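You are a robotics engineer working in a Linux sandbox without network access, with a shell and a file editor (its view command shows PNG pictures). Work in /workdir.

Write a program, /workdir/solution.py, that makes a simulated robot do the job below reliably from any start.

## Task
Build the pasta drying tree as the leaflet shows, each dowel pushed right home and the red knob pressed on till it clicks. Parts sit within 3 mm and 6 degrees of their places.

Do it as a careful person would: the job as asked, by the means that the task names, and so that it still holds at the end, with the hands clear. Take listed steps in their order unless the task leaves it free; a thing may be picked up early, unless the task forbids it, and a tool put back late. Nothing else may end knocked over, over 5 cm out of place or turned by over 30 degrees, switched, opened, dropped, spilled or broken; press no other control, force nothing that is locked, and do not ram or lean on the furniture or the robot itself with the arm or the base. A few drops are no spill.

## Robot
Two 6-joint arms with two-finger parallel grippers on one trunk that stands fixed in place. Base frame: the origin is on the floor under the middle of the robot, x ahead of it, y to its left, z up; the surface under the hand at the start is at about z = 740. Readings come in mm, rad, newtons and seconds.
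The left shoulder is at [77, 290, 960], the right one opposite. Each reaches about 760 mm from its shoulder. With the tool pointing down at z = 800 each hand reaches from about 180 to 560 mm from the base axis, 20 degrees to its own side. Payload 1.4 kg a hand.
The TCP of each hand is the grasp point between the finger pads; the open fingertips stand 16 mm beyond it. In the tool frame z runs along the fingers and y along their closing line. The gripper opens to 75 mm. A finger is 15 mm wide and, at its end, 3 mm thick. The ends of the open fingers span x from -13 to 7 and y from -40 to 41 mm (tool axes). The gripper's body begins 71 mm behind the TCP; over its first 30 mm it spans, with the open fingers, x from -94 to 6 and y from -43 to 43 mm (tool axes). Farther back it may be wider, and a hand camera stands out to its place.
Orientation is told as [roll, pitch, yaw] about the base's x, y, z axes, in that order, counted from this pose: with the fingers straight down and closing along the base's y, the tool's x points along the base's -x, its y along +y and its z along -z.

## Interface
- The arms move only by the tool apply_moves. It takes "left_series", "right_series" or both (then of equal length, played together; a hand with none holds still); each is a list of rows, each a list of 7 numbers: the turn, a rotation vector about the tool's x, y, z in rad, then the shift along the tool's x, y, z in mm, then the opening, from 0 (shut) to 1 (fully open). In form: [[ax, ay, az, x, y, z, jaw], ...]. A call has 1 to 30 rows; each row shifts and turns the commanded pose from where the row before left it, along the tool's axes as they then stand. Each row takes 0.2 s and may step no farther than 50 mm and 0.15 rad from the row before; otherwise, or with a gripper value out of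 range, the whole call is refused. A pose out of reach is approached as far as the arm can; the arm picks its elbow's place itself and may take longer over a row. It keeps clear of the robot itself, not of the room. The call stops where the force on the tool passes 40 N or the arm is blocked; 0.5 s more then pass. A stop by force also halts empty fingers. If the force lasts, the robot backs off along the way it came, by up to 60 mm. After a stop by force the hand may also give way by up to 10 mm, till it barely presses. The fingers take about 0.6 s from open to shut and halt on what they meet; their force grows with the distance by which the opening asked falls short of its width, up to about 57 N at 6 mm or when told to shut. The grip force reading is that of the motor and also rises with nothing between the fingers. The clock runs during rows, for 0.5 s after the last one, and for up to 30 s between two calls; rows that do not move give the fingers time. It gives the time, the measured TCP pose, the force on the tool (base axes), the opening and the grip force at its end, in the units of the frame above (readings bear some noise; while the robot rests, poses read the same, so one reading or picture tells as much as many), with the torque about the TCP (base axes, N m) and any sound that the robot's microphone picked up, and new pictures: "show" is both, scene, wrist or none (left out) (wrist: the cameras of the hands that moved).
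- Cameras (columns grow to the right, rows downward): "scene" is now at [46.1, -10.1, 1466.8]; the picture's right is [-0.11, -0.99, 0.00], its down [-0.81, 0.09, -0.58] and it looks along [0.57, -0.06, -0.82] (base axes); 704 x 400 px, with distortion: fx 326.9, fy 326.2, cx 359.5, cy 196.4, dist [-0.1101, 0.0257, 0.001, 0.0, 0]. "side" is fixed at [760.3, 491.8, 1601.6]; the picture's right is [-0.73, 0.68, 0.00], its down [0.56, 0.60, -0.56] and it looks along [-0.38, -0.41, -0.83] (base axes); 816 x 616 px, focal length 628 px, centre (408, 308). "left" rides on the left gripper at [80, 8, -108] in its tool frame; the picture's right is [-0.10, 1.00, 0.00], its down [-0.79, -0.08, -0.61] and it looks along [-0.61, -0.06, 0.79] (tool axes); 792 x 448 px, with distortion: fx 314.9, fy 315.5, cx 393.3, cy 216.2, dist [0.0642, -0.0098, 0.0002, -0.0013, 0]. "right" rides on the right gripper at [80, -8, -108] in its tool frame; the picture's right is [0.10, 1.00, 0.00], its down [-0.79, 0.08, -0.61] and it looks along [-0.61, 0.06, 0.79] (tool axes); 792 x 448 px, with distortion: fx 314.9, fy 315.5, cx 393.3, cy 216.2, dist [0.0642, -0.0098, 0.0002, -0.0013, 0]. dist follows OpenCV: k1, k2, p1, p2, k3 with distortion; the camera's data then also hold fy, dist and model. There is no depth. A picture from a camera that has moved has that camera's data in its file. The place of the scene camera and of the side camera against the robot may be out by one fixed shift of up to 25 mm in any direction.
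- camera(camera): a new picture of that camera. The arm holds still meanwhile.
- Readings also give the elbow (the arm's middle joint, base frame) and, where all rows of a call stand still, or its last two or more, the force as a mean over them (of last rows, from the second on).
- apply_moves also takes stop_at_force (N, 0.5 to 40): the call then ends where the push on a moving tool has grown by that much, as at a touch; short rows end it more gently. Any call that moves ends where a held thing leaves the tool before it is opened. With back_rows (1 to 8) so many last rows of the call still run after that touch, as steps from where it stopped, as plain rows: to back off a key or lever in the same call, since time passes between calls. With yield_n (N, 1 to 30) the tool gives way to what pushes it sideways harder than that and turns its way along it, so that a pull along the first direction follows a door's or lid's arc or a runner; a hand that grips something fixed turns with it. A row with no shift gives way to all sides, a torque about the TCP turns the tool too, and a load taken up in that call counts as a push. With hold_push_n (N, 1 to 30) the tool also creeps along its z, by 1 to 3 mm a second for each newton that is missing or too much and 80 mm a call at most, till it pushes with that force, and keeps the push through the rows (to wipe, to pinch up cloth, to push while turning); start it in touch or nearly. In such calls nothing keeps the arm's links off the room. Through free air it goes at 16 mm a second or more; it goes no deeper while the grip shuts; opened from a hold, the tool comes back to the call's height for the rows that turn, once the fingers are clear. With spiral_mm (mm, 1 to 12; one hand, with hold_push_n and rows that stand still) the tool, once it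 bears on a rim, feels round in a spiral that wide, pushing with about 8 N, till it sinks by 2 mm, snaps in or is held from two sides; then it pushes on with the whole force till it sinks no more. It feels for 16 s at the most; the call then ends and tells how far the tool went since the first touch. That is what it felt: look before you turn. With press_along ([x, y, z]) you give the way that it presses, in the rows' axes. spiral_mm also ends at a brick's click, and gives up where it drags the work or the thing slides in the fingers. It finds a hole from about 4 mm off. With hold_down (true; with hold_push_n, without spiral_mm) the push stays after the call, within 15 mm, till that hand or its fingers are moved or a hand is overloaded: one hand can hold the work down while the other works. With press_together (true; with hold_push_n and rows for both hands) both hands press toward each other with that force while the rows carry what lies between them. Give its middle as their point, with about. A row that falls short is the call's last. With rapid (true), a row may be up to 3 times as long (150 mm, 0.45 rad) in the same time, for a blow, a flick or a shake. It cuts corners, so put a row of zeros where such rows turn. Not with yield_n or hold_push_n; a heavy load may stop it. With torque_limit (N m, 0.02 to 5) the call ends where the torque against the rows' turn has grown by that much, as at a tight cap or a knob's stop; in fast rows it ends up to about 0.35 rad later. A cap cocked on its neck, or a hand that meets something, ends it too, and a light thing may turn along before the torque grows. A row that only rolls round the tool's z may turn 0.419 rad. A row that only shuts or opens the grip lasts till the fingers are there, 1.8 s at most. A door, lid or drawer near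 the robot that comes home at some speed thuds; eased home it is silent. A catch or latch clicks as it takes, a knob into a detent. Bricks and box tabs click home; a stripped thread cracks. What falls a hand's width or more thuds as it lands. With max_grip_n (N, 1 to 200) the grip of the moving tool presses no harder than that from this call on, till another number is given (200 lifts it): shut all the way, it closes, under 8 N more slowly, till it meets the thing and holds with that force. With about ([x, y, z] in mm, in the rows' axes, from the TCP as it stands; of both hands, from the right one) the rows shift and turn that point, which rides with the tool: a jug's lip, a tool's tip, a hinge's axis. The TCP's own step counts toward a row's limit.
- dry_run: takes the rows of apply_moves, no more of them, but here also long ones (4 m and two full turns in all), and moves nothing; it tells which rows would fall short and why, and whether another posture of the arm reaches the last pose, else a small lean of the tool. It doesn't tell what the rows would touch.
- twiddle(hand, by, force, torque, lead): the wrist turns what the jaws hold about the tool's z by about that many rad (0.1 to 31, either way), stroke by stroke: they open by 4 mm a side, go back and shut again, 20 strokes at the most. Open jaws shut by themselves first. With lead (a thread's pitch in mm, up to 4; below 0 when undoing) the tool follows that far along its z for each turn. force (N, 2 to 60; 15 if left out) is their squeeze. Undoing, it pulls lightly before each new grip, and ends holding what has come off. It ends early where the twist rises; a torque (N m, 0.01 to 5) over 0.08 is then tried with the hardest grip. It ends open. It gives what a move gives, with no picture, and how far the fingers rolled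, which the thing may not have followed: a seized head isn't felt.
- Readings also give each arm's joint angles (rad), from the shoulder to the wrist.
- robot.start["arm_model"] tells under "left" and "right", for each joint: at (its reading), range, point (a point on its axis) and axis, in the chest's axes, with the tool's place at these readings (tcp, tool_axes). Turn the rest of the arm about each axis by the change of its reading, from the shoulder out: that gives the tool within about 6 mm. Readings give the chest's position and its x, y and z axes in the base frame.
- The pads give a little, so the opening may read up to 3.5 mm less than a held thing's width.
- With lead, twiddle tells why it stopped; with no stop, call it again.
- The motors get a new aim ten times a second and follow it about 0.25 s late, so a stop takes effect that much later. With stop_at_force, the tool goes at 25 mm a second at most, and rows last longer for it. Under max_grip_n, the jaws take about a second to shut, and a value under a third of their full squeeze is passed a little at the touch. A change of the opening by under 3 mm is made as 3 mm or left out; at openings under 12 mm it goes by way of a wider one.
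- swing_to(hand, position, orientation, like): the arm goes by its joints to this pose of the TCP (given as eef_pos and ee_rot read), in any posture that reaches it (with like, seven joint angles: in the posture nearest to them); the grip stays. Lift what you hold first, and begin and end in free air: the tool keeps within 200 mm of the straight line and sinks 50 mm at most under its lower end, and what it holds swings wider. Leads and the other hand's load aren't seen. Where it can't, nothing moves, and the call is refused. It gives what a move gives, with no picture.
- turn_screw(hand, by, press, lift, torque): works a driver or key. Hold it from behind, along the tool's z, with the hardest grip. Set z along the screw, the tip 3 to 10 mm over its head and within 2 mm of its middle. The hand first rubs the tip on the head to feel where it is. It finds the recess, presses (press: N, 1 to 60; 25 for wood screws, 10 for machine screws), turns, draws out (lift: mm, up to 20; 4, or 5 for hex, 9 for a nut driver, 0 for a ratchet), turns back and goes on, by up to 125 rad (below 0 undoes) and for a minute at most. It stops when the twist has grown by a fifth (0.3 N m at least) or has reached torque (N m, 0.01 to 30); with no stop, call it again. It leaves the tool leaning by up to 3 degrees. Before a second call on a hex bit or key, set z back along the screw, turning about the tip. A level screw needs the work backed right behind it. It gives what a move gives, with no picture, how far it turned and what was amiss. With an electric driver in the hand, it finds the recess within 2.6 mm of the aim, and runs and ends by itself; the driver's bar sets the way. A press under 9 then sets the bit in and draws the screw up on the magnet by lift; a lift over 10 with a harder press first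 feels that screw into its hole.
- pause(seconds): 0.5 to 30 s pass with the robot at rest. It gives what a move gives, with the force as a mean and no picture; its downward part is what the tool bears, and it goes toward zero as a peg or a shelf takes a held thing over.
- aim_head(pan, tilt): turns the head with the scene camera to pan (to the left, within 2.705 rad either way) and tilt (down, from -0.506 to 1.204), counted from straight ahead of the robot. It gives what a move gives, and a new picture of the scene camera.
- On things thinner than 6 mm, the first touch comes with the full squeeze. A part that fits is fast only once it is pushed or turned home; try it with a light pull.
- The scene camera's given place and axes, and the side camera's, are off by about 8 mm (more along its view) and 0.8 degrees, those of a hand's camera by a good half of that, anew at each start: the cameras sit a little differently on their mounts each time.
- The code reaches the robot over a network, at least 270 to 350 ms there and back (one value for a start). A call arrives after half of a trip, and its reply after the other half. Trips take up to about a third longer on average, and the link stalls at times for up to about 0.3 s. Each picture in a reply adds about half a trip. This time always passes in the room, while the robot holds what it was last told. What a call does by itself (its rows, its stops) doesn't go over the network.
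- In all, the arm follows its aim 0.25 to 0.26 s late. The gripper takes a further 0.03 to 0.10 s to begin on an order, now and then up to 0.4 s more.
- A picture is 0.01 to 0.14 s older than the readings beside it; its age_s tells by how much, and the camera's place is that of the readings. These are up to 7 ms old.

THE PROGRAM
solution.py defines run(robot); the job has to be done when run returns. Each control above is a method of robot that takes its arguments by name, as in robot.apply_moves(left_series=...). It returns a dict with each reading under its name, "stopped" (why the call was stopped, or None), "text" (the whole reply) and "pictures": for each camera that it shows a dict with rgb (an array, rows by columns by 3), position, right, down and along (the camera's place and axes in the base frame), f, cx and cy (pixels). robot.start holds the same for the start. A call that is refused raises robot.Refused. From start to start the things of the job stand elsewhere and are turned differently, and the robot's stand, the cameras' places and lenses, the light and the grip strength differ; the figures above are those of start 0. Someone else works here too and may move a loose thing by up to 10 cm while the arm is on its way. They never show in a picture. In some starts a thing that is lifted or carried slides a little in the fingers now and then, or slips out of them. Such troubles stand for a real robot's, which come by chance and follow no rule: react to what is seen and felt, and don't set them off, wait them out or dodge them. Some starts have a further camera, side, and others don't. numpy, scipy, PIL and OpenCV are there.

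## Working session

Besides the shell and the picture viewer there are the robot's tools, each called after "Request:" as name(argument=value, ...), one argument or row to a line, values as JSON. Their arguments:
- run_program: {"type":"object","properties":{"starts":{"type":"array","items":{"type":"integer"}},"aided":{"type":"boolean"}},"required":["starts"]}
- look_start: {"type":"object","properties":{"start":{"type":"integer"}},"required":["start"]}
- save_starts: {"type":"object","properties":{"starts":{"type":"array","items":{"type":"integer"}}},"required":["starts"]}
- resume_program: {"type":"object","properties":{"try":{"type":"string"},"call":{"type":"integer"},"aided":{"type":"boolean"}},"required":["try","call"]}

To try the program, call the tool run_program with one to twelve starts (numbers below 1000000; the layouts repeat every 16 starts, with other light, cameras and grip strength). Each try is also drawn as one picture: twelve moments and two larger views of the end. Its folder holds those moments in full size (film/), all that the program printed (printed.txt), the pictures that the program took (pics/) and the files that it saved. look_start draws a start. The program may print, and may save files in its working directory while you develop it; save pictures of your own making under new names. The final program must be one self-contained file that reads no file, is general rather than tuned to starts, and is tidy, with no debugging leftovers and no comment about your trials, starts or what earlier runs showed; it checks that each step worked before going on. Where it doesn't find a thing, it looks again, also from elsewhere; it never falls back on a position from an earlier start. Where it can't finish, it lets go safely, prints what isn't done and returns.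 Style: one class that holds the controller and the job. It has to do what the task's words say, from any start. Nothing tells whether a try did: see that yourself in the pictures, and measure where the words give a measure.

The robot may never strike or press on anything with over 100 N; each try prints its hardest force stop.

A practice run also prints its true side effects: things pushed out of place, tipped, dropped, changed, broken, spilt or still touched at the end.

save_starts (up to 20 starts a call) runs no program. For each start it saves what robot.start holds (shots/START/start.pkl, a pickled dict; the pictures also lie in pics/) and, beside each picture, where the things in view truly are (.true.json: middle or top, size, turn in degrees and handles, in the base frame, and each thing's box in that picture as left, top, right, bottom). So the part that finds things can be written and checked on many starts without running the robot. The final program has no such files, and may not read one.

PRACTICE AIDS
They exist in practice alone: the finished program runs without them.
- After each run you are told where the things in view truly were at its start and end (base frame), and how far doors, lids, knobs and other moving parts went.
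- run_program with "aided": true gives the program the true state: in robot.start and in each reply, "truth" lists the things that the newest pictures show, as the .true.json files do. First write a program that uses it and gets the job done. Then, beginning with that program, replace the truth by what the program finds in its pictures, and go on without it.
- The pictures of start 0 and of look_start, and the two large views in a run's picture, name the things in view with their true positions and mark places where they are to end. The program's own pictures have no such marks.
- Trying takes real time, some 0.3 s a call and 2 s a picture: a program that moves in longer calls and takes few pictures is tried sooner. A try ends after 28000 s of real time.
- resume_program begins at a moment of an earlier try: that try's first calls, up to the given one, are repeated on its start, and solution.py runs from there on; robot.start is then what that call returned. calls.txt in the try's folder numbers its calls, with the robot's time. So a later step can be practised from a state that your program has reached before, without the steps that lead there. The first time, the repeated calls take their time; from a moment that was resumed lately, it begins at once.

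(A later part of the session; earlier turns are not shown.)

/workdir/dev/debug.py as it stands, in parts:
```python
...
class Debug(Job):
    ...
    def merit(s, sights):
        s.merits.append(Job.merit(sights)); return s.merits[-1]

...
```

Request:
run_program(
  starts=[32,33,35,37,38,39,40,41,42,43,44,46],
  aided=true,
)

```text
start 32: the program ran to its end; ended at 1148 s after 578 calls; force stops 0; side effects: none; picture: runs/044_start32/film.png
truly, at the start (base frame, mm): pegged foot bar middle [366.0, -9.0, 768.0], turned 108.0 degrees; cross bar middle [535.0, -22.0, 755.0], turned -167.0 degrees; plain post middle [387.0, -403.0, 800.0], turned 62.0 degrees; drilled post middle [453.0, -247.0, 828.0], turned -32.0 degrees; dowel middle [279.0, 247.0, 761.0], turned -74.0 degrees; dowel middle [317.0, 259.0, 761.0], turned -74.0 degrees; dowel middle [356.0, 270.0, 761.0], turned -74.0 degrees; dowel middle [394.0, 281.0, 761.0], turned -74.0 degrees; dowel middle [433.0, 292.0, 761.0], turned -74.0 degrees; dowel middle [471.0, 304.0, 761.0], turned -74.0 degrees; dowel middle [509.0, 315.0, 761.0], turned -74.0 degrees; dowel middle [548.0, 326.0, 761.0], turned -74.0 degrees; top knob middle [312.0, -445.0, 758.0], turned -168.0 degrees; dowel rest middle [413.0, 287.0, 751.0], turned -74.0 degrees
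truly, at the end (base frame, mm): pegged foot bar middle [396.0, -42.0, 768.0], turned 62.0 degrees; cross bar middle [396.0, -42.0, 755.0], turned -117.0 degrees; plain post middle [396.0, -42.0, 830.0], turned 61.0 degrees; drilled post middle [396.0, -42.0, 953.0], turned 60.0 degrees; dowel middle [470.0, -82.0, 907.0], turned 151.0 degrees; dowel middle [477.0, -18.0, 922.0], turned 17.0 degrees; dowel middle [436.0, 32.0, 937.0], turned -119.0 degrees; dowel middle [373.0, 39.0, 952.0], turned -74.0 degrees; dowel middle [432.0, 292.0, 761.0], turned -74.0 degrees; dowel middle [470.0, 303.0, 761.0], turned -74.0 degrees; dowel middle [509.0, 314.0, 761.0], turned -74.0 degrees; dowel middle [547.0, 326.0, 761.0], turned -74.0 degrees; top knob middle [312.0, -445.0, 758.0], turned -168.0 degrees; dowel rest middle [413.0, 287.0, 751.0], turned -74.0 degrees
Trouble with dowel 2: test drop
Trouble with dowel 3: the dowel has slipped out
Trouble with dowel 3: the dowel is not where it was

start 33: the program ran to its end; ended at 1140 s after 641 calls; force stops 0; side effects: none; picture: runs/044_start33/film.png
truly, at the start (base frame, mm): pegged foot bar middle [466.0, 67.0, 768.0], turned -33.0 degrees; cross bar middle [467.0, -266.0, 755.0], turned -76.0 degrees; plain post middle [271.0, -322.0, 800.0], turned 74.0 degrees; drilled post middle [354.0, -466.0, 828.0], turned 68.0 degrees; dowel middle [291.0, 371.0, 761.0], turned -91.0 degrees; dowel middle [331.0, 371.0, 761.0], turned -91.0 degrees; dowel middle [371.0, 370.0, 761.0], turned -91.0 degrees; dowel middle [411.0, 370.0, 761.0], turned -91.0 degrees; dowel middle [451.0, 369.0, 761.0], turned -91.0 degrees; dowel middle [491.0, 369.0, 761.0], turned -91.0 degrees; dowel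 middle [531.0, 368.0, 761.0], turned -91.0 degrees; dowel middle [571.0, 368.0, 761.0], turned -91.0 degrees; top knob middle [452.0, -373.0, 758.0], turned 156.0 degrees; dowel rest middle [431.0, 370.0, 751.0], turned -91.0 degrees; leaflet middle [746.0, 248.0, 873.0], turned -90.0 degrees
truly, at the end (base frame, mm): pegged foot bar middle [391.0, -53.0, 768.0], turned -119.0 degrees; cross bar middle [391.0, -52.0, 755.0], turned -118.0 degrees; plain post middle [391.0, -52.0, 830.0], turned 61.0 degrees; drilled post middle [391.0, -52.0, 953.0], turned 60.0 degrees; dowel middle [464.0, -95.0, 907.0], turned -30.0 degrees; dowel middle [472.0, -30.0, 923.0], turned 16.0 degrees; dowel middle [433.0, 20.0, 938.0], turned 60.0 degrees; dowel middle [369.0, 29.0, 953.0], turned 105.0 degrees; dowel middle [449.0, 369.0, 761.0], turned -91.0 degrees; dowel middle [490.0, 369.0, 761.0], turned -91.0 degrees; dowel middle [530.0, 368.0, 761.0], turned -91.0 degrees; dowel middle [570.0, 368.0, 761.0], turned -91.0 degrees; top knob middle [452.0, -373.0, 758.0], turned 156.0 degrees; dowel rest middle [429.0, 370.0, 751.0], turned -91.0 degrees
Trouble with dowel 2: test drop
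Trouble with dowel 2: the robot cut a move short
Trouble with dowel 2: the robot cut a move short
Trouble with dowel 3: the dowel has slipped out

start 35: the program ran to its end; ended at 606 s after 287 calls; force stops 0; side effects: none; picture: runs/044_start35/film.png
truly, at the start (base frame, mm): pegged foot bar middle [566.0, -100.0, 768.0], turned 171.0 degrees; cross bar middle [499.0, -200.0, 755.0], turned -93.0 degrees; plain post middle [534.0, -441.0, 800.0], turned 28.0 degrees; drilled post middle [440.0, -300.0, 828.0], turned -176.0 degrees; dowel middle [398.0, 262.0, 761.0], turned -118.0 degrees; dowel middle [434.0, 243.0, 761.0], turned -118.0 degrees; dowel middle [469.0, 224.0, 761.0], turned -118.0 degrees; dowel middle [504.0, 206.0, 761.0], turned -118.0 degrees; dowel middle [540.0, 187.0, 761.0], turned -118.0 degrees; dowel middle [575.0, 168.0, 761.0], turned -118.0 degrees; dowel middle [610.0, 149.0, 761.0], turned -118.0 degrees; dowel middle [645.0, 130.0, 761.0], turned -118.0 degrees; top knob middle [343.0, -54.0, 758.0], turned -114.0 degrees; dowel rest middle [522.0, 196.0, 751.0], turned -118.0 degrees
truly, at the end (base frame, mm): pegged foot bar middle [441.0, -45.0, 768.0], turned 157.0 degrees; cross bar middle [441.0, -45.0, 755.0], turned -22.0 degrees; plain post middle [441.0, -45.0, 830.0], turned -24.0 degrees; drilled post middle [441.0, -45.0, 953.0], turned 154.0 degrees; dowel middle [478.0, 31.0, 907.0], turned 64.0 degrees; dowel middle [344.0, 284.0, 747.0], turned -168.0 degrees; dowel middle [468.0, 225.0, 761.0], turned -118.0 degrees; dowel middle [504.0, 206.0, 761.0], turned -118.0 degrees; dowel middle [539.0, 187.0, 761.0], turned -118.0 degrees; dowel middle [574.0, 168.0, 761.0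], turned -118.0 degrees; dowel middle [609.0, 149.0, 761.0], turned -118.0 degrees; dowel middle [645.0, 131.0, 761.0], turned -118.0 degrees; top knob middle [394.0, -409.0, 758.0], turned -160.0 degrees
Trouble with dowel 2: test drop
Trouble with dowel 2: no hand reaches the dowel
Trouble with dowel 2: no hand reaches the dowel
Trouble with dowel 2: no hand reaches the dowel
Trouble with dowel 2: no hand reaches the dowel
Trouble with dowel 2: no hand reaches the dowel
Not done: dowel 2, dowel 3, dowel 4.

start 37: the program ran to its end; ended at 1029 s after 591 calls; force stops 0; side effects: none; picture: runs/044_start37/film.png
truly, at the start (base frame, mm): pegged foot bar middle [428.0, -106.0, 768.0], turned -83.0 degrees; cross bar middle [473.0, -514.0, 755.0], turned -83.0 degrees; plain post middle [284.0, -148.0, 800.0], turned 38.0 degrees; drilled post middle [519.0, -66.0, 828.0], turned -115.0 degrees; dowel middle [252.0, 282.0, 761.0], turned -90.0 degrees; dowel middle [292.0, 282.0, 761.0], turned -90.0 degrees; dowel middle [332.0, 282.0, 761.0], turned -90.0 degrees; dowel middle [372.0, 283.0, 761.0], turned -90.0 degrees; dowel middle [412.0, 283.0, 761.0], turned -90.0 degrees; dowel middle [452.0, 283.0, 761.0], turned -90.0 degrees; dowel middle [492.0, 284.0, 761.0], turned -90.0 degrees; dowel middle [532.0, 284.0, 761.0], turned -90.0 degrees; top knob middle [230.0, -371.0, 758.0], turned -88.0 degrees; dowel rest middle [392.0, 283.0, 751.0], turned -90.0 degrees
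truly, at the end (base frame, mm): pegged foot bar middle [396.0, -41.0, 768.0], turned 62.0 degrees; cross bar middle [396.0, -41.0, 755.0], turned 63.0 degrees; plain post middle [396.0, -41.0, 830.0], turned -119.0 degrees; drilled post middle [396.0, -41.0, 953.0], turned 59.0 degrees; dowel middle [468.0, -84.0, 908.0], turned 149.0 degrees; dowel middle [478.0, -21.0, 922.0], turned -167.0 degrees; dowel middle [439.0, 31.0, 938.0], turned -121.0 degrees; dowel middle [376.0, 41.0, 955.0], turned -76.0 degrees; dowel middle [422.0, 288.0, 761.0], turned -81.0 degrees; dowel middle [453.0, 283.0, 761.0], turned -90.0 degrees; dowel middle [493.0, 284.0, 761.0], turned -90.0 degrees; dowel middle [533.0, 284.0, 761.0], turned -90.0 degrees; top knob middle [230.0, -371.0, 758.0], turned -88.0 degrees; dowel rest middle [393.0, 283.0, 751.0], turned -90.0 degrees
Trouble with dowel 2: test drop
Trouble with dowel 3: the dowel has slipped out

start 38: the program ran to its end; ended at 863 s after 377 calls; force stops 0; side effects: none; picture: runs/044_start38/film.png
truly, at the start (base frame, mm): pegged foot bar middle [488.0, -121.0, 768.0], turned 106.0 degrees; cross bar middle [440.0, -501.0, 755.0], turned -94.0 degrees; plain post middle [641.0, -268.0, 800.0], turned 68.0 degrees; drilled post middle [457.0, -355.0, 828.0], turned -178.0 degrees; dowel middle [386.0, 144.0, 761.0], turned -75.0 degrees; dowel middle [424.0, 154.0, 761.0], turned -75.0 degrees; dowel middle [463.0, 164.0, 761.0], turned -75.0 degrees; dowel middle [502.0, 174.0, 761.0], turned -75.0 degrees; dowel middle [540.0, 185.0, 761.0], turned -75.0 degrees; dowel middle [579.0, 195.0, 761.0], turned -75.0 degrees; dowel middle [618.0, 205.0, 761.0], turned -75.0 degrees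; dowel middle [657.0, 215.0, 761.0], turned -75.0 degrees; top knob middle [374.0, -306.0, 758.0], turned -54.0 degrees; dowel rest middle [521.0, 180.0, 751.0], turned -75.0 degrees
truly, at the end (base frame, mm): pegged foot bar middle [495.0, -194.0, 768.0], turned 17.0 degrees; cross bar middle [495.0, -194.0, 755.0], turned -163.0 degrees; plain post middle [495.0, -194.0, 830.0], turned 17.0 degrees; drilled post middle [496.0, -194.0, 953.0], turned -163.0 degrees; dowel middle [472.0, -111.0, 907.0], turned -74.0 degrees; dowel middle [422.0, -300.0, 745.0], turned -31.0 degrees; dowel middle [463.0, 164.0, 761.0], turned -75.0 degrees; dowel middle [502.0, 174.0, 761.0], turned -75.0 degrees; dowel middle [540.0, 185.0, 761.0], turned -75.0 degrees; dowel middle [579.0, 195.0, 761.0], turned -75.0 degrees; dowel middle [618.0, 205.0, 761.0], turned -75.0 degrees; dowel middle [656.0, 215.0, 761.0], turned -75.0 degrees; top knob middle [538.0, -417.0, 758.0], turned -99.0 degrees
Trouble with dowel 2: test drop
Trouble with dowel 2: the dowel is not where it was
Trouble with dowel 2: the drilled post is not where it was
Trouble with dowel 2: the dowel is not where it was
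Trouble with dowel 2: the dowel is not where it was
Trouble with dowel 2: the dowel is not where it was
Not done: dowel 2, dowel 3, dowel 4.

start 39: the program ran to its end; ended at 1831 s after 848 calls; force stops 0; side effects: none; picture: runs/044_start39/film.png
truly, at the start (base frame, mm): pegged foot bar middle [445.0, 172.0, 768.0], turned -161.0 degrees; cross bar middle [511.0, -222.0, 755.0], turned -117.0 degrees; plain post middle [289.0, 24.0, 800.0], turned -126.0 degrees; drilled post middle [235.0, -247.0, 828.0], turned -137.0 degrees; dowel middle [233.0, 371.0, 761.0], turned -94.0 degrees; dowel middle [272.0, 368.0, 761.0], turned -94.0 degrees; dowel middle [312.0, 366.0, 761.0], turned -94.0 degrees; dowel middle [352.0, 363.0, 761.0], turned -94.0 degrees; dowel middle [392.0, 360.0, 761.0], turned -94.0 degrees; dowel middle [432.0, 358.0, 761.0], turned -94.0 degrees; dowel middle [472.0, 355.0, 761.0], turned -94.0 degrees; dowel middle [512.0, 353.0, 761.0], turned -94.0 degrees; top knob middle [360.0, -371.0, 758.0], turned 38.0 degrees; dowel rest middle [372.0, 362.0, 751.0], turned -94.0 degrees
truly, at the end (base frame, mm): pegged foot bar middle [389.0, -51.0, 768.0], turned 107.0 degrees; cross bar middle [389.0, -51.0, 755.0], turned -72.0 degrees; plain post middle [389.0, -51.0, 830.0], turned 106.0 degrees; drilled post middle [389.0, -51.0, 953.0], turned 105.0 degrees; dowel middle [471.0, -30.0, 908.0], turned 15.0 degrees; dowel middle [369.0, 168.0, 745.0], turned -179.0 degrees; dowel middle [432.0, 22.0, 923.0], turned 60.0 degrees; dowel middle [352.0, 363.0, 761.0], turned -94.0 degrees; dowel middle [393.0, 359.0, 761.0], turned -93.0 degrees; dowel middle [432.0, 358.0, 761.0], turned -94.0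 degrees; dowel middle [472.0, 355.0, 761.0], turned -94.0 degrees; dowel middle [512.0, 352.0, 761.0], turned -94.0 degrees; top knob middle [360.0, -371.0, 758.0], turned 38.0 degrees; dowel rest middle [372.0, 362.0, 751.0], turned -94.0 degrees
Trouble with dowel 2: test drop
Trouble with dowel 2: stopped in row 6 (left hand): the held thing left the tool; the commanded pose is now the measured one
Trouble with dowel 2: the dowel is not where it was
Trouble with dowel 3: the dowel has slipped out
Trouble with dowel 3: the robot cut a move short
Trouble with dowel 3: the dowel is not where it was
Trouble with dowel 3: the dowel is not where it was
Trouble with dowel 3: the robot cut a move short
Trouble with dowel 3: the robot cut a move short
Not done: dowel 3, dowel 4.
Trouble with clearing the hands: the robot cut a move short
Trouble with clearing the hands: the robot cut a move short

start 40: the program ran to its end; ended at 1108 s after 601 calls; force stops 0; side effects: none; picture: runs/044_start40/film.png
truly, at the start (base frame, mm): pegged foot bar middle [345.0, 106.0, 768.0], turned -87.0 degrees; cross bar middle [452.0, -124.0, 755.0], turned -95.0 degrees; plain post middle [239.0, 40.0, 800.0], turned 87.0 degrees; drilled post middle [442.0, -274.0, 828.0], turned -148.0 degrees; dowel middle [254.0, 418.0, 761.0], turned -90.0 degrees; dowel middle [294.0, 418.0, 761.0], turned -90.0 degrees; dowel middle [334.0, 418.0, 761.0], turned -90.0 degrees; dowel middle [374.0, 418.0, 761.0], turned -90.0 degrees; dowel middle [414.0, 419.0, 761.0], turned -90.0 degrees; dowel middle [454.0, 419.0, 761.0], turned -90.0 degrees; dowel middle [494.0, 419.0, 761.0], turned -90.0 degrees; dowel middle [534.0, 420.0, 761.0], turned -90.0 degrees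; top knob middle [222.0, -304.0, 758.0], turned -100.0 degrees; dowel rest middle [394.0, 419.0, 751.0], turned -90.0 degrees
truly, at the end (base frame, mm): pegged foot bar middle [402.0, -29.0, 768.0], turned 64.0 degrees; cross bar middle [402.0, -29.0, 755.0], turned -115.0 degrees; plain post middle [402.0, -29.0, 830.0], turned -117.0 degrees; drilled post middle [402.0, -28.0, 953.0], turned 61.0 degrees; dowel middle [476.0, -69.0, 907.0], turned -29.0 degrees; dowel middle [483.0, -6.0, 923.0], turned 16.0 degrees; dowel middle [443.0, 45.0, 938.0], turned 61.0 degrees; dowel middle [380.0, 53.0, 954.0], turned 105.0 degrees; dowel middle [414.0, 419.0, 761.0], turned -90.0 degrees; dowel middle [454.0, 419.0, 761.0], turned -90.0 degrees; dowel middle [495.0, 419.0, 761.0], turned -89.0 degrees; dowel middle [534.0, 420.0, 761.0], turned -90.0 degrees; top knob middle [222.0, -304.0, 758.0], turned -100.0 degrees; dowel rest middle [394.0, 419.0, 751.0], turned -90.0 degrees
Trouble with dowel 2: test drop
Trouble with dowel 3: the dowel has slipped out

start 41: the program ran to its end; ended at 1670 s after 818 calls; force stops 0; side effects: none; picture: runs/044_start41/film.png
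truly, at the start (base frame, mm): pegged foot bar middle [490.0, 253.0, 768.0], turned 176.0 degrees; cross bar middle [713.0, 8.0, 755.0], turned -1.0 degrees; plain post middle [473.0, -77.0, 800.0], turned 16.0 degrees; drilled post middle [556.0, 20.0, 828.0], turned 64.0 degrees; dowel middle [376.0, 413.0, 761.0], turned -93.0 degrees; dowel middle [416.0, 411.0, 761.0], turned -93.0 degrees; dowel middle [456.0, 409.0, 761.0], turned -93.0 degrees; dowel middle [496.0, 407.0, 761.0], turned -93.0 degrees; dowel middle [536.0, 405.0, 761.0], turned -93.0 degrees; dowel middle [576.0, 404.0, 761.0], turned -93.0 degrees; dowel middle [616.0, 402.0, 761.0], turned -93.0 degrees; dowel middle [656.0, 400.0, 761.0], turned -93.0 degrees; top knob middle [353.0, 1.0, 758.0], turned -107.0 degrees; dowel rest middle [516.0, 406.0, 751.0], turned -93.0 degrees
truly, at the end (base frame, mm): pegged foot bar middle [415.0, -43.0, 768.0], turned 62.0 degrees; cross bar middle [415.0, -43.0, 755.0], turned -117.0 degrees; plain post middle [415.0, -43.0, 830.0], turned 61.0 degrees; drilled post middle [415.0, -43.0, 953.0], turned 60.0 degrees; dowel middle [487.0, -85.0, 908.0], turned -30.0 degrees; dowel middle [497.0, -23.0, 922.0], turned 14.0 degrees; dowel middle [458.0, 29.0, 939.0], turned 59.0 degrees; dowel middle [392.0, 38.0, 952.0], turned 106.0 degrees; dowel middle [537.0, 406.0, 761.0], turned -93.0 degrees; dowel middle [577.0, 404.0, 761.0], turned -93.0 degrees; dowel middle [617.0, 402.0, 761.0], turned -93.0 degrees; dowel middle [657.0, 400.0, 761.0], turned -93.0 degrees; top knob middle [544.0, -338.0, 758.0], turned -151.0 degrees; dowel rest middle [517.0, 407.0, 751.0], turned -93.0 degrees; ribbed roller middle [337.0, -835.0, 766.0], turned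 -90.0 degrees
Trouble with the cross bar: the cross bar is not where it was
Trouble with the cross bar: the cross bar is not where it was
Trouble with dowel 2: test drop
Trouble with dowel 3: the dowel has slipped out
Trouble with dowel 3: the dowel is not where it was
Trouble with dowel 3: the dowel is not where it was

start 42: the program ran to its end; ended at 113 s after 41 calls; force stops 0; side effects: none; picture: runs/044_start42/film.png
truly, at the start (base frame, mm): pegged foot bar middle [610.0, 108.0, 768.0], turned -162.0 degrees; cross bar middle [456.0, -114.0, 755.0], turned -153.0 degrees; plain post middle [400.0, 165.0, 800.0], turned -64.0 degrees; drilled post middle [269.0, -208.0, 828.0], turned -80.0 degrees; dowel middle [325.0, 392.0, 761.0], turned -103.0 degrees; dowel middle [364.0, 382.0, 761.0], turned -103.0 degrees; dowel middle [403.0, 373.0, 761.0], turned -103.0 degrees; dowel middle [442.0, 364.0, 761.0], turned -103.0 degrees; dowel middle [481.0, 355.0, 761.0], turned -103.0 degrees; dowel middle [520.0, 345.0, 761.0], turned -103.0 degrees; dowel middle [559.0, 336.0, 761.0], turned -103.0 degrees; dowel middle [597.0, 327.0, 761.0], turned -103.0 degrees; top knob middle [364.0, -323.0, 758.0], turned -161.0 degrees; dowel rest middle [461.0, 359.0, 751.0], turned -103.0 degrees
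truly, at the end (base frame, mm): pegged foot bar middle [610.0, 108.0, 768.0], turned -162.0 degrees; cross bar middle [463.0, -20.0, 755.0], turned -153.0 degrees; plain post middle [400.0, 165.0, 800.0], turned -64.0 degrees; drilled post middle [269.0, -208.0, 828.0], turned -80.0 degrees; dowel middle [325.0, 392.0, 761.0], turned -103.0 degrees; dowel middle [364.0, 382.0, 761.0], turned -103.0 degrees; dowel middle [403.0, 373.0, 761.0], turned -103.0 degrees; dowel middle [442.0, 364.0, 761.0], turned -103.0 degrees; dowel middle [481.0, 355.0, 761.0], turned -103.0 degrees; dowel middle [520.0, 345.0, 761.0], turned -103.0 degrees; dowel middle [559.0, 336.0, 761.0], turned -103.0 degrees; dowel middle [597.0, 327.0, 761.0], turned -103.0 degrees; top knob middle [364.0, -323.0, 758.0], turned -161.0 degrees; dowel rest middle [461.0, 359.0, 751.0], turned -103.0 degrees; ribbed roller middle [287.0, -785.0, 766.0], turned -90.0 degrees; smooth roller middle [352.0, -785.0, 766.0], turned -90.0 degrees
Trouble with the foot bar: the cross bar is not where it was
Trouble with the foot bar: stopped in row 6 (right hand): the held thing left the tool; the commanded pose is now the measured one

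start 43: the program ran to its end; ended at 908 s after 423 calls; force stops 0; side effects: none; picture: runs/044_start43/film.png
truly, at the start (base frame, mm): pegged foot bar middle [585.0, -194.0, 768.0], turned -6.0 degrees; cross bar middle [304.0, -257.0, 755.0], turned -171.0 degrees; plain post middle [407.0, -93.0, 800.0], turned 93.0 degrees; drilled post middle [565.0, -70.0, 828.0], turned -4.0 degrees; dowel middle [335.0, 422.0, 761.0], turned -110.0 degrees; dowel middle [372.0, 409.0, 761.0], turned -110.0 degrees; dowel middle [410.0, 395.0, 761.0], turned -110.0 degrees; dowel middle [447.0, 381.0, 761.0], turned -110.0 degrees; dowel middle [485.0, 368.0, 761.0], turned -110.0 degrees; dowel middle [523.0, 354.0, 761.0], turned -110.0 degrees; dowel middle [560.0, 340.0, 761.0], turned -110.0 degrees; dowel middle [598.0, 327.0, 761.0], turned -110.0 degrees; top knob middle [431.0, -295.0, 758.0], turned 6.0 degrees; dowel rest middle [466.0, 374.0, 751.0], turned -110.0 degrees
truly, at the end (base frame, mm): pegged foot bar middle [402.0, -45.0, 768.0], turned 152.0 degrees; cross bar middle [402.0, -45.0, 755.0], turned 153.0 degrees; plain post middle [402.0, -45.0, 830.0], turned -29.0 degrees; drilled post middle [402.0, -45.0, 953.0], turned 149.0 degrees; dowel middle [444.0, 28.0, 907.0], turned 59.0 degrees; dowel middle [438.0, 334.0, 771.0], turned -153.0 degrees; dowel middle [410.0, 395.0, 761.0], turned -110.0 degrees; dowel middle [447.0, 381.0, 761.0], turned -110.0 degrees; dowel middle [485.0, 368.0, 761.0], turned -110.0 degrees; dowel middle [522.0, 354.0, 761.0], turned -110.0 degrees; dowel middle [560.0, 340.0, 761.0], turned -110.0 degrees; dowel middle [597.0, 327.0, 761.0], turned -110.0 degrees; top knob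 middle [364.0, -465.0, 758.0], turned 6.0 degrees; dowel rest middle [466.0, 375.0, 751.0], turned -110.0 degrees
Trouble with the cross bar: the cross bar is not where it was
Trouble with dowel 2: test drop
Trouble with dowel 2: no hand reaches the dowel
Trouble with dowel 2: no hand reaches the dowel
Trouble with dowel 2: no hand reaches the dowel
Trouble with dowel 2: no hand reaches the dowel
Trouble with dowel 2: no hand reaches the dowel
Not done: dowel 2, dowel 3, dowel 4.

start 44: the program ran to its end; ended at 1111 s after 518 calls; force stops 0; side effects: none; picture: runs/044_start44/film.png
truly, at the start (base frame, mm): pegged foot bar middle [382.0, 135.0, 768.0], turned 135.0 degrees; cross bar middle [582.0, -138.0, 755.0], turned 176.0 degrees; plain post middle [240.0, -167.0, 800.0], turned -77.0 degrees; drilled post middle [303.0, -93.0, 828.0], turned -100.0 degrees; dowel middle [278.0, 427.0, 761.0], turned -104.0 degrees; dowel middle [317.0, 417.0, 761.0], turned -104.0 degrees; dowel middle [356.0, 407.0, 761.0], turned -104.0 degrees; dowel middle [395.0, 398.0, 761.0], turned -104.0 degrees; dowel middle [433.0, 388.0, 761.0], turned -104.0 degrees; dowel middle [472.0, 378.0, 761.0], turned -104.0 degrees; dowel middle [511.0, 368.0, 761.0], turned -104.0 degrees; dowel middle [550.0, 358.0, 761.0], turned -104.0 degrees; top knob middle [411.0, -214.0, 758.0], turned -150.0 degrees; dowel rest middle [414.0, 393.0, 751.0], turned -104.0 degrees; leaflet middle [715.0, 295.0, 873.0], turned -93.0 degrees
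truly, at the end (base frame, mm): pegged foot bar middle [391.0, -57.0, 768.0], turned -74.0 degrees; cross bar middle [391.0, -57.0, 755.0], turned -73.0 degrees; plain post middle [391.0, -57.0, 830.0], turned 104.0 degrees; drilled post middle [391.0, -56.0, 953.0], turned 103.0 degrees; dowel middle [473.0, -35.0, 907.0], turned 14.0 degrees; dowel middle [455.0, 382.0, 761.0], turned -105.0 degrees; dowel middle [435.0, 16.0, 922.0], turned 59.0 degrees; dowel middle [376.0, 187.0, 745.0], turned 150.0 degrees; dowel middle [434.0, 388.0, 761.0], turned -104.0 degrees; dowel middle [472.0, 378.0, 761.0], turned -104.0 degrees; dowel middle [511.0, 368.0, 761.0], turned -104.0 degrees; dowel middle [550.0, 358.0, 761.0], turned -104.0 degrees; top knob middle [496.0, -349.0, 758.0], turned -106.0 degrees; dowel rest middle [415.0, 393.0, 751.0], turned -104.0 degrees
Trouble with dowel 2: test drop
Trouble with dowel 3: the dowel has slipped out
Trouble with dowel 3: no hand reaches the dowel
Trouble with dowel 3: no hand reaches the dowel
Trouble with dowel 3: no hand reaches the dowel
Trouble with dowel 3: no hand reaches the dowel
Trouble with dowel 3: no hand reaches the dowel
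Not done: dowel 3, dowel 4.

start 46: the program ran to its end; ended at 1005 s after 529 calls; force stops 0; side effects: none; picture: runs/044_start46/film.png
truly, at the start (base frame, mm): pegged foot bar middle [416.0, -83.0, 768.0], turned -149.0 degrees; cross bar middle [695.0, -25.0, 755.0], turned 39.0 degrees; plain post middle [376.0, -235.0, 800.0], turned 158.0 degrees; drilled post middle [581.0, -225.0, 828.0], turned -35.0 degrees; dowel middle [363.0, 466.0, 761.0], turned -101.0 degrees; dowel middle [403.0, 458.0, 761.0], turned -101.0 degrees; dowel middle [442.0, 451.0, 761.0], turned -101.0 degrees; dowel middle [481.0, 443.0, 761.0], turned -101.0 degrees; dowel middle [520.0, 435.0, 761.0], turned -101.0 degrees; dowel middle [560.0, 427.0, 761.0], turned -101.0 degrees; dowel middle [599.0, 420.0, 761.0], turned -101.0 degrees; dowel middle [638.0, 412.0, 761.0], turned -101.0 degrees; top knob middle [441.0, -403.0, 758.0], turned -134.0 degrees; dowel rest middle [501.0, 439.0, 751.0], turned -101.0 degrees
truly, at the end (base frame, mm): pegged foot bar middle [476.0, -121.0, 768.0], turned -45.0 degrees; cross bar middle [476.0, -120.0, 755.0], turned 135.0 degrees; plain post middle [476.0, -121.0, 830.0], turned -45.0 degrees; drilled post middle [476.0, -121.0, 953.0], turned 134.0 degrees; dowel middle [537.0, -63.0, 907.0], turned 44.0 degrees; dowel middle [460.0, 382.0, 767.0], turned -70.0 degrees; dowel middle [480.0, 199.0, 745.0], turned 177.0 degrees; dowel middle [467.0, 428.0, 766.0], turned -80.0 degrees; dowel middle [511.0, 438.0, 761.0], turned -103.0 degrees; dowel middle [550.0, 428.0, 761.0], turned -104.0 degrees; dowel middle [589.0, 419.0, 761.0], turned -104.0 degrees; dowel middle [628.0, 411.0, 761.0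], turned -103.0 degrees; top knob middle [441.0, -403.0, 758.0], turned -134.0 degrees; dowel rest middle [492.0, 442.0, 751.0], turned -103.0 degrees; ribbed roller middle [337.0, -835.0, 766.0], turned -90.0 degrees
Trouble with dowel 2: test drop
Trouble with dowel 2: the robot cut a move short
Trouble with dowel 2: the dowel is not where it was
Trouble with dowel 2: the dowel is not where it was
Trouble with dowel 2: the dowel is not where it was
Trouble with dowel 2: no hand reaches the dowel
Not done: dowel 2, dowel 3, dowel 4.
```

```bash
cd /workdir/dev; sed -E 's/ d[1-8]=[0-9]+//g' ../runs/044_start42/notes.txt | tail -22 | cut -c1-260
```

```text
[15 41s] see r cross=100 foot=98 plain=97  2.5s
[15 41s] GRIP cross right p10 [-0. 45. 23.] cost 2.3
[17 47s] see r cross=11 drilled=75 foot=71 MISSED cross 0.9s
[17 47s] see r cross=11 MISSED cross 0.2s
[17 47s] FAIL the foot bar RuntimeError('the cross bar is not where it was') confirm:1470 < take_hold:1528 < take_hold:2137 < pick_up:1567 < put_aside:1644 < lay_foot:1927
[17 47s] CHECKPOINT failed
[20 58s] see s drilled=96 foot=94 knob=93 plain=82  0.5s
[20 58s] see s cross=88  0.2s
[20 58s] LYING [] [] []
[22 65s] see l cross=100 foot=100  0.5s
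[25 78s] see r cross=100 foot=98 plain=97  0.4s
[25 78s] GRIP cross right p10 [  0. -45.  23.] cost 2.1
[27 84s] see r cross=100 foot=97 MISSED d1 0.9s
[29 87s] see r cross=100 foot=80  0.2s
[33 94s] miss right hand [ 0.7 -0.9 -0.4] [ 0.1 -0.2  0.2]
[34 95s] gap 49.7
[35 98s] TEXT ['stopped in row 6 (right hand): the held thing left the tool; the commanded pose is now the measured one']
[35 98s] FAIL the foot bar RuntimeError('stopped in row 6 (right hand): the held thing left the tool; the commanded pose is now the measured one') send:1255 < slide:1285 < nudge:1290 < pick_up:1569 < put_aside:1644 < lay_foot:1927
[35 98s] CHECKPOINT failed
[41 113s] see s drilled=96 foot=100 knob=93 plain=86  0.5s
[41 113s] FAIL the foot bar AttributeError("'Dropper' object has no attribute 'merits'") merit:2097 < choose_place:1020 < pick_out:1112 < survey:1389 < survey:2216 < recover:1987 < <lambda>:2127
[41 113s] CHECKPOINT failed
```

```bash
cd /workdir/dev; for n in 35 38 43 44 46; do echo "== $n"; grep -E "FAIL|DROP|LYING|TOW|DONE|GRIP|TEXT" ../runs/044_start$n/notes.txt | sed -n '/DROP/,$p' | sed -E 's/RuntimeError//; s/:[0-9]+//g; s/array//g; s/ +/ /g' | cut -c1-200 | head -$([ $n = 44 ] && echo 22 || ([ $n = 35 -o $n = 43 ] && echo 6 || echo 24)); done
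```

```text
== 35
[244 442s] DROP dowel [407. 177. 899.] 0.0
[244 442s] FAIL dowel 2 ('test drop') travel < bring < bring < mount < add_dowel
[253 463s] LYING [('dowel', [478.0, 31.0, 907.0], 64.0, 45), ('dowel', [344.0, 284.0, 747.0], -168.0, 47)] [('dowel 3', ([347., 283., 742.]), ([0.98, 0.21, 0.01]))] []
[257 475s] TOW dowel 3
[257 475s] FAIL dowel 2 ('no hand reaches the dowel') tow < tow < put_aside < clear_site < add_dowel
[260 493s] LYING [('dowel', [478.0, 31.0, 907.0], 64.0, 45), ('dowel', [344.0, 284.0, 747.0], -168.0, 47)] [('dowel 3', ([349., 281., 746.]), ([ 0.98, 0.19, -0. ]))] []
== 38
[269 479s] DROP dowel [402. 83. 920.] 0.0
[269 479s] FAIL dowel 2 ('test drop') travel < bring < bring < mount < add_dowel
[278 502s] LYING [('dowel', [492.0, -31.0, 907.0], -121.0, 23), ('dowel', [453.0, 116.0, 759.0], -68.0, 108)] [('dowel 7', ([450., 128., 746.]), ([-0.45, 0.89, -0.01]))] []
[283 521s] GRIP dowel 7 left p50@139 cost 5.9
[305 579s] GRIP drilled right p68 [-0. 5. 70.] cost 0.6
[318 612s] GRIP dowel 7 left p50@139 cost 8.1
[323 639s] FAIL dowel 2 ('the dowel is not where it was') confirm < take_hold < take_hold < pick_up < fetch < bring < bring
[327 648s] FAIL dowel 2 ('the drilled post is not where it was') confirm < release_tree < give_back < recover < <lambda>
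[335 688s] LYING [('dowel', [472.0, -111.0, 907.0], -74.0, 23), ('dowel', [422.0, -300.0, 745.0], -31.0, 128)] [('dowel 7', ([ 592., -100., 741.]), ([-0.25, 0.97, 0.01]))] []
[345 726s] GRIP dowel 7 left p50@179 cost 6.1
[349 744s] FAIL dowel 2 ('the dowel is not where it was') confirm < take_hold < take_hold < pick_up < put_aside < clear_site < add_dowel
[352 755s] LYING [('dowel', [472.0, -111.0, 907.0], -74.0, 23), ('dowel', [422.0, -300.0, 745.0], -31.0, 128)] [('dowel 7', ([ 593., -106., 736.]), ([-0.26, 0.96, 0.02]))] []
[362 796s] GRIP dowel 7 left p50@179 cost 6.0
[366 814s] FAIL dowel 2 ('the dowel is not where it was') confirm < take_hold < take_hold < pick_up < put_aside < clear_site < add_dowel
[369 826s] LYING [('dowel', [472.0, -111.0, 907.0], -74.0, 23), ('dowel', [422.0, -300.0, 745.0], -31.0, 128)] [('dowel 7', ([ 593., -105., 737.]), ([-0.27, 0.96, 0.03]))] []
[375 853s] FAIL dowel 2 ('the dowel is not where it was') inspect < recover < <lambda>
[375 853s] DONE dowel 2 False 541s real 124s cpu 257MB
[377 863s] DONE clearing the hands True 6s real 124s cpu 257MB
== 43
[372 690s] DROP dowel [412. 290. 853.] 0.0
[372 690s] FAIL dowel 2 ('test drop') travel < bring < bring < mount < add_dowel
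[381 712s] LYING [('dowel', [444.0, 28.0, 907.0], 59.0, 45), ('dowel', [438.0, 334.0, 771.0], -153.0, 0)] [('dowel 6', ([202., 224., 745.]), ([-0., 1., 0.]))] []
[386 730s] TOW dowel 6
[386 730s] FAIL dowel 2 ('no hand reaches the dowel') tow < tow < put_aside < clear_site < add_dowel
[391 758s] LYING [('dowel', [444.0, 28.0, 907.0], 59.0, 45), ('dowel', [438.0, 334.0, 771.0], -153.0, 0)] [('dowel 6', ([210., 222., 745.]), ([0.01, 1. , 0. ]))] []
== 44
[310 592s] DROP dowel [471. 327. 910.] 0.0
[310 592s] FAIL dowel 2 ('test drop') travel < bring < bring < mount < add_dowel
[334 667s] LYING [('dowel', [435.0, 17.0, 907.0], 59.0, 29), ('dowel', [453.0, 372.0, 771.0], -142.0, 45)] [] ['dowel 4']
[336 673s] GRIP drilled right p68 [-0. 5. 70.] cost 0.5
[346 689s] GRIP dowel 8 left p50@129 cost 4.3
[377 742s] DONE dowel 2 True 373s real 106s cpu 291MB
[382 755s] GRIP drilled right p68 [-3. 3. 85.] cost 0.6
[395 781s] GRIP dowel 5 left p50@129 cost 4.3
[408 810s] DROP at hole dowel 5 [357. 126. 942.] 0.0
[408 810s] FAIL dowel 3 ('the dowel has slipped out') check_load < mount < add_dowel
[428 866s] LYING [('dowel', [473.0, -35.0, 907.0], 14.0, 22), ('dowel', [435.0, 16.0, 922.0], 59.0, 29), ('dowel', [343.0, 113.0, 766.0], 116.0, 37)] [] []
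[440 906s] GRIP dowel 4 left p35@128 cost 5.4
[461 946s] TOW dowel 5
[461 946s] FAIL dowel 3 ('no hand reaches the dowel') tow < tow < put_aside < clear_site < add_dowel
[463 957s] LYING [('dowel', [473.0, -35.0, 907.0], 14.0, 22), ('dowel', [435.0, 16.0, 922.0], 59.0, 29), ('dowel', [403.0, 193.0, 745.0], 150.0, 67)] [('dowel 4', ([407., 196., 744.]), ([-0.87, 0.5 , 
[469 972s] TOW dowel 5
[469 972s] FAIL dowel 3 ('no hand reaches the dowel') tow < tow < put_aside < clear_site < add_dowel
[472 988s] LYING [('dowel', [473.0, -35.0, 907.0], 14.0, 22), ('dowel', [435.0, 16.0, 922.0], 59.0, 29), ('dowel', [403.0, 193.0, 745.0], 150.0, 67)] [('dowel 4', ([407., 196., 745.]), ([-0.87, 0.49, 
[478 1003s] TOW dowel 5
[478 1003s] FAIL dowel 3 ('no hand reaches the dowel') tow < tow < put_aside < clear_site < add_dowel
[481 1018s] LYING [('dowel', [473.0, -35.0, 907.0], 14.0, 22), ('dowel', [435.0, 16.0, 922.0], 59.0, 29), ('dowel', [403.0, 193.0, 745.0], 150.0, 67)] [('dowel 4', ([407., 196., 745.]), ([-0.87, 0.49,
[487 1034s] GRIP dowel 4 left p35@128 cost 5.9
== 46
[348 579s] DROP dowel [458. 349. 852.] 0.0
[348 579s] FAIL dowel 2 ('test drop') travel < bring < bring < mount < add_dowel
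[366 626s] LYING [('dowel', [491.0, 2.0, 908.0], 57.0, 15), ('dowel', [456.0, 407.0, 759.0], -103.0, 68)] [] []
[370 635s] GRIP drilled right p68 [-0. 5. 70.] cost 0.5
[381 653s] GRIP dowel 7 left p50@179 cost 4.8
[445 796s] TEXT ['left hand out of reach, approached as far as the arm can: row 8 (row 8: the arm would meet the other arm; short by 3.0 mm and 0.0 rad)']
[445 796s] FAIL dowel 2 ('the robot cut a move short') send < advance < enter < mount < add_dowel
[458 826s] FAIL dowel 2 ('the dowel is not where it was') confirm < set_down < give_back < recover < <lambda>
[475 872s] LYING [('dowel', [537.0, -63.0, 907.0], 44.0, 15), ('dowel', [460.0, 382.0, 767.0], -70.0, 30), ('dowel', [405.0, 453.0, 768.0], -88.0, 0), ('dowel', [467.0, 428.0, 766.0], -80.0, 1)] [('do
[481 885s] GRIP dowel 5 left p40@118 cost 6.8
[485 898s] FAIL dowel 2 ('the dowel is not where it was') confirm < take_hold < take_hold < pick_up < put_aside < clear_site < add_dowel
[488 906s] LYING [('dowel', [537.0, -63.0, 907.0], 44.0, 15), ('dowel', [460.0, 382.0, 767.0], -70.0, 30), ('dowel', [405.0, 453.0, 768.0], -88.0, 0), ('dowel', [467.0, 428.0, 766.0], -80.0, 1)] [('do
[494 921s] GRIP dowel 5 left p20@117 cost 7.0
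[497 932s] FAIL dowel 2 ('the dowel is not where it was') confirm < take_hold < take_hold < pick_up < put_aside < clear_site < add_dowel
[499 938s] LYING [('dowel', [537.0, -63.0, 907.0], 44.0, 15), ('dowel', [460.0, 382.0, 767.0], -70.0, 30), ('dowel', [405.0, 453.0, 768.0], -88.0, 0), ('dowel', [467.0, 428.0, 766.0], -80.0, 1)] [('do
[505 952s] GRIP dowel 5 left p35@138 cost 6.4
[528 996s] TOW dowel 7
[528 996s] FAIL dowel 2 ('no hand reaches the dowel') tow < tow < put_aside < clear_site < add_dowel
[528 996s] DONE dowel 2 False 972s real 173s cpu 299MB
[529 1005s] DONE clearing the hands True 5s real 173s cpu 299MB
```

```bash
cd /workdir/dev; sed -i "s/        s.merits.append(Job.merit(sights)); return s.merits\[-1\]/        s.__dict__.setdefault('merits', []).append(Job.merit(sights)); return s.merits[-1]/" debug.py; ls ../runs | cut -c1-3 | uniq -c | tr '\n' ' '; echo; for d in ../runs/*; do [ -f $d/notes.txt ] && grep -E "TEXT.*left the tool|SLID|DROP|GRIP" $d/notes.txt | awk -v d=${d##*/} '/GRIP/{g=$4" "$5; n++} /left the tool/{print d, "OUT", "grip#"n, g, $1,$2} /SLID/{print d, "SLID", "grip#"n, $0}' ; done | cut -c1-130 | grep -v "SLID.*SLID.* 0\.[0-4][0-9]$" | awk '{print}' | head -70
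```

```text
     12 039      12 040      12 041      12 042      12 043      12 044 
040_start0 SLID grip#3 [71 168s] SLID cross [-0.8  0.1 -5.3] [ 2.2  0.2 -0.4] 1.00
040_start13 SLID grip#20 [506 1019s] SLID dowel 5 [-14.9  -1.2   1.6] [-0.4  4.9 -2.3] 1.00
040_start8 SLID grip#4 [122 238s] SLID plain [ -1.8   1.3 -20.1] [ 0.8 -0.5 -0.6] 0.98
041_start11 SLID grip#10 [312 588s] SLID knob [-3.1  0.4 -1.1] [-0.9  6.4 -0. ] 0.75
041_start11 SLID grip#10 [317 603s] SLID knob [-6.   1.4 -1.3] [ 2.5 10.3  0.2] 0.85
041_start11 SLID grip#13 [638 1113s] SLID knob [ 0.1 -0.1 -5.6] [ 0.4  0.3 -0. ] 0.50
041_start11 SLID grip#15 [666 1187s] SLID knob [ -0.    0.  -23.2] [-0.2 -0.3 -0. ] 0.62
041_start13 SLID grip#6 [139 321s] SLID knob [ 4.5 -0.7  2.9] [-2.7 -4.9 -0.1] 1.00
041_start4 SLID grip#1 [26 59s] SLID knob [-3.3 -0.4  3.7] [-0.2  1.4 -0.1] 1.00
041_start4 SLID grip#3 [71 145s] SLID knob [-3.4 -0.9  3.7] [-0.3  1.7  0.1] 1.00
041_start7 OUT grip#9 knob right [279 576s]
041_start8 OUT grip#6 cross right [146 305s]
041_start8 SLID grip#10 [312 655s] SLID knob [ 4.4  0.4 -1.1] [ 0.4 -4.  -0.2] 0.59
041_start8 SLID grip#10 [318 664s] SLID knob [5.5 0.4 6.5] [ 0.3 -2.3 -0.1] 0.60
042_start13 SLID grip#6 [156 341s] SLID cross [-0.1  7.4 -0.1] [0.  0.2 0. ] 0.91
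042_start13 SLID grip#6 [162 353s] SLID cross [ 0.1 -6.7  1. ] [-1.1  0.   0.2] 1.00
042_start13 SLID grip#10 [339 806s] SLID drilled [  5.1   6.8 -34. ] [ 2.5  0.4 -0.2] 0.96
042_start2 OUT grip#7 plain right [206 428s]
042_start2 SLID grip#8 [225 466s] SLID plain [ -1.3  -0.9 -33.7] [-0.3  0.7 -0.1] 0.86
042_start2 SLID grip#9 [294 580s] SLID drilled [  1.9   1.7 -31.2] [ 0.  -0.1  0.8] 0.96
042_start2 SLID grip#9 [324 620s] SLID drilled [-10.    5.2   1.7] [ 1.9  3.6 -0.4] 0.91
042_start3 SLID grip#1 [25 55s] SLID knob [-3.1  0.1  3.5] [-0.5  1.4  0.2] 1.00
042_start4 SLID grip#4 [114 256s] SLID cross [-0.8  1.   6. ] [ 8.9 18.2  1.8] 0.98
042_start4 SLID grip#5 [145 318s] SLID cross [-0.3 -1.1  2.4] [-3.2 -0.  -0.2] 0.99
042_start4 SLID grip#5 [148 322s] SLID cross [ 0.7 -2.6  7.5] [-9.6 -0.3  0.4] 1.00
042_start4 SLID grip#5 [166 349s] SLID cross [-0.5  0.2  1. ] [-16.3   0.1  -0.8] 0.99
042_start4 SLID grip#6 [186 392s] SLID cross [-0.2  0.7  2.8] [ 3.9 -0.2  0.1] 1.00
042_start4 SLID grip#6 [189 396s] SLID cross [-0.1  1.2  7.5] [7.7 0.3 0. ] 1.00
042_start4 SLID grip#6 [192 404s] SLID cross [0.2 1.  4.4] [ 4.5 -0.1 -0.1] 0.95
042_start4 SLID grip#6 [219 438s] SLID cross [-0.6 -0.2  1.2] [16.   0.  -0.9] 1.00
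042_start4 SLID grip#7 [251 493s] SLID cross [ 0.2 -1.9  3.6] [-4.8  0.   0.1] 0.70
042_start4 SLID grip#7 [254 501s] SLID cross [-0.  -2.9  6.1] [-6.2  0.3  0. ] 0.99
042_start4 SLID grip#17 [532 1066s] SLID drilled [-16.2 -17.8 -22.1] [-6.5  6.1  1.2] 0.94
042_start5 SLID grip#4 [102 187s] SLID cross [0.6 0.1 4.7] [-11.3 -30.4  -2. ] 0.96
042_start5 SLID grip#5 [135 285s] SLID cross [-0.  -2.2  4.5] [-5.5 -0.9  0.1] 0.80
043_start0 SLID grip#8 [297 674s] SLID drilled [ -1.7   2.  -33.1] [ 0.7 -1.  -0.6] 0.98
043_start1 SLID grip#7 [236 482s] SLID drilled [ -2.8   0.4 -36.5] [0.2 0.9 0.1] 1.00
043_start10 SLID grip#9 [272 585s] SLID drilled [ -8.8  -5.1 -42.6] [-1.7  2.2  2.4] 1.00
043_start2 OUT grip#6 plain right [218 522s]
043_start2 SLID grip#11 [351 802s] SLID drilled [ -0.1  -0.3 -17.5] [-0.3 -0.6  0.2] 0.97
043_start3 SLID grip#4 [121 252s] SLID cross [ 0.1 -7.2 -0.1] [ 0.  -0.1 -0. ] 0.92
043_start3 SLID grip#12 [319 693s] SLID drilled [  7.1   5.9 -35.6] [ 2.  -0.1  2.7] 0.99
043_start3 SLID grip#12 [325 705s] SLID drilled [-5.9 -6.6 -1. ] [-2.2  2.3 -2.8] 0.96
043_start4 SLID grip#2 [47 91s] SLID knob [-3.1  0.2  3.7] [-0.3  1.3  0. ] 1.00
043_start5 SLID grip#4 [108 190s] SLID cross [ 0.   0.  12.8] [-5.4  7.1  1.3] 0.56
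043_start5 SLID grip#9 [246 529s] SLID plain [  1.2  -0.4 -26.9] [ 0.2 -1.3 -0.2] 0.93
043_start7 SLID grip#5 [153 316s] SLID plain [ -1.4   1.7 -28.3] [ 0.5 -0.5  0.1] 0.89
043_start7 SLID grip#9 [266 585s] SLID drilled [-0.1 -4.5 -0.2] [-2.   0.6 -0.4] 0.97
043_start8 SLID grip#3 [84 166s] SLID cross [-3.  -0.2  3.3] [-1.7 21.6  1.2] 0.99
043_start8 SLID grip#5 [148 336s] SLID plain [ -1.9   1.1 -33.2] [ 0.7 -0.5  2.3] 0.97
043_start8 SLID grip#6 [193 416s] SLID drilled [  3.5  -4.2 -35.7] [-1.4  0.2 -3.3] 0.95
044_start32 SLID grip#14 [347 679s] SLID dowel 6 [-7.5  1.8  0.5] [0.8 3.3 0.4] 1.00
044_start32 SLID grip#14 [352 688s] SLID dowel 6 [ 0.1 -0.   0.5] [-3.6 -0.3 -0.5] 0.71
044_start32 SLID grip#18 [439 899s] SLID dowel 7 [16.4  1.5  5.3] [ 0.3 -6.3  0.5] 0.97
044_start32 SLID grip#18 [445 911s] SLID dowel 7 [-12.   -0.7   0.5] [-0.3  5.4 -1.3] 1.00
044_start32 SLID grip#20 [495 998s] SLID dowel 7 [ 0.3 -0.5 -7.4] [-2.3 -1.5 -0.6] 0.82
044_start33 SLID grip#17 [472 859s] SLID dowel 5 [57.2  0.1  8.1] [  0.4 -20.4  -0.3] 0.75
044_start33 SLID grip#17 [478 871s] SLID dowel 5 [-22.8  -0.8   1.9] [-0.4  9.8 -0.1] 1.00
044_start33 SLID grip#22 [593 1060s] SLID dowel 3 [-35.7  -0.4  -1.1] [-0.1 13.2 -0.1] 0.99
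044_start35 SLID grip#1 [25 49s] SLID knob [-5.8  0.2  3.5] [-0.2  0.7  0. ] 1.00
044_start37 SLID grip#9 [261 423s] SLID dowel 8 [-9.3 -0.8  1.2] [-0.3  4.5 -0. ] 1.00
044_start37 SLID grip#13 [348 590s] SLID dowel 5 [-14.1   0.2   0.4] [ 0.1  4.7 -0.2] 1.00
044_start37 SLID grip#13 [353 599s] SLID dowel 5 [ 0.2 -0.   2.6] [-3.  -1.6 -0. ] 1.00
044_start37 SLID grip#22 [574 989s] SLID dowel 6 [-5.7  0.   0.2] [ 0.   2.5 -0.1] 1.00
044_start38 SLID grip#11 [296 564s] SLID dowel 7 [-36.6  -2.8  -4.3] [-0.8 10.7  0.8] 0.61
044_start39 SLID grip#3 [88 180s] SLID cross [ 0.5 -1.3 -2.9] [-2.6 -0.9 -0.2] 1.00
044_start39 OUT grip#12 dowel 4 [381 752s]
044_start39 SLID grip#20 [597 1239s] SLID dowel 4 [49.6  0.5 13.5] [  0.  -15.2  -0.6] 0.94
044_start39 SLID grip#27 [726 1543s] SLID dowel 4 [-42.9  -9.9   5. ] [-2.7 12.9  0.6] 0.76
044_start39 SLID grip#27 [733 1558s] SLID dowel 4 [13.4  1.2  0.6] [ 0.4 -4.  -0.9] 0.99
```

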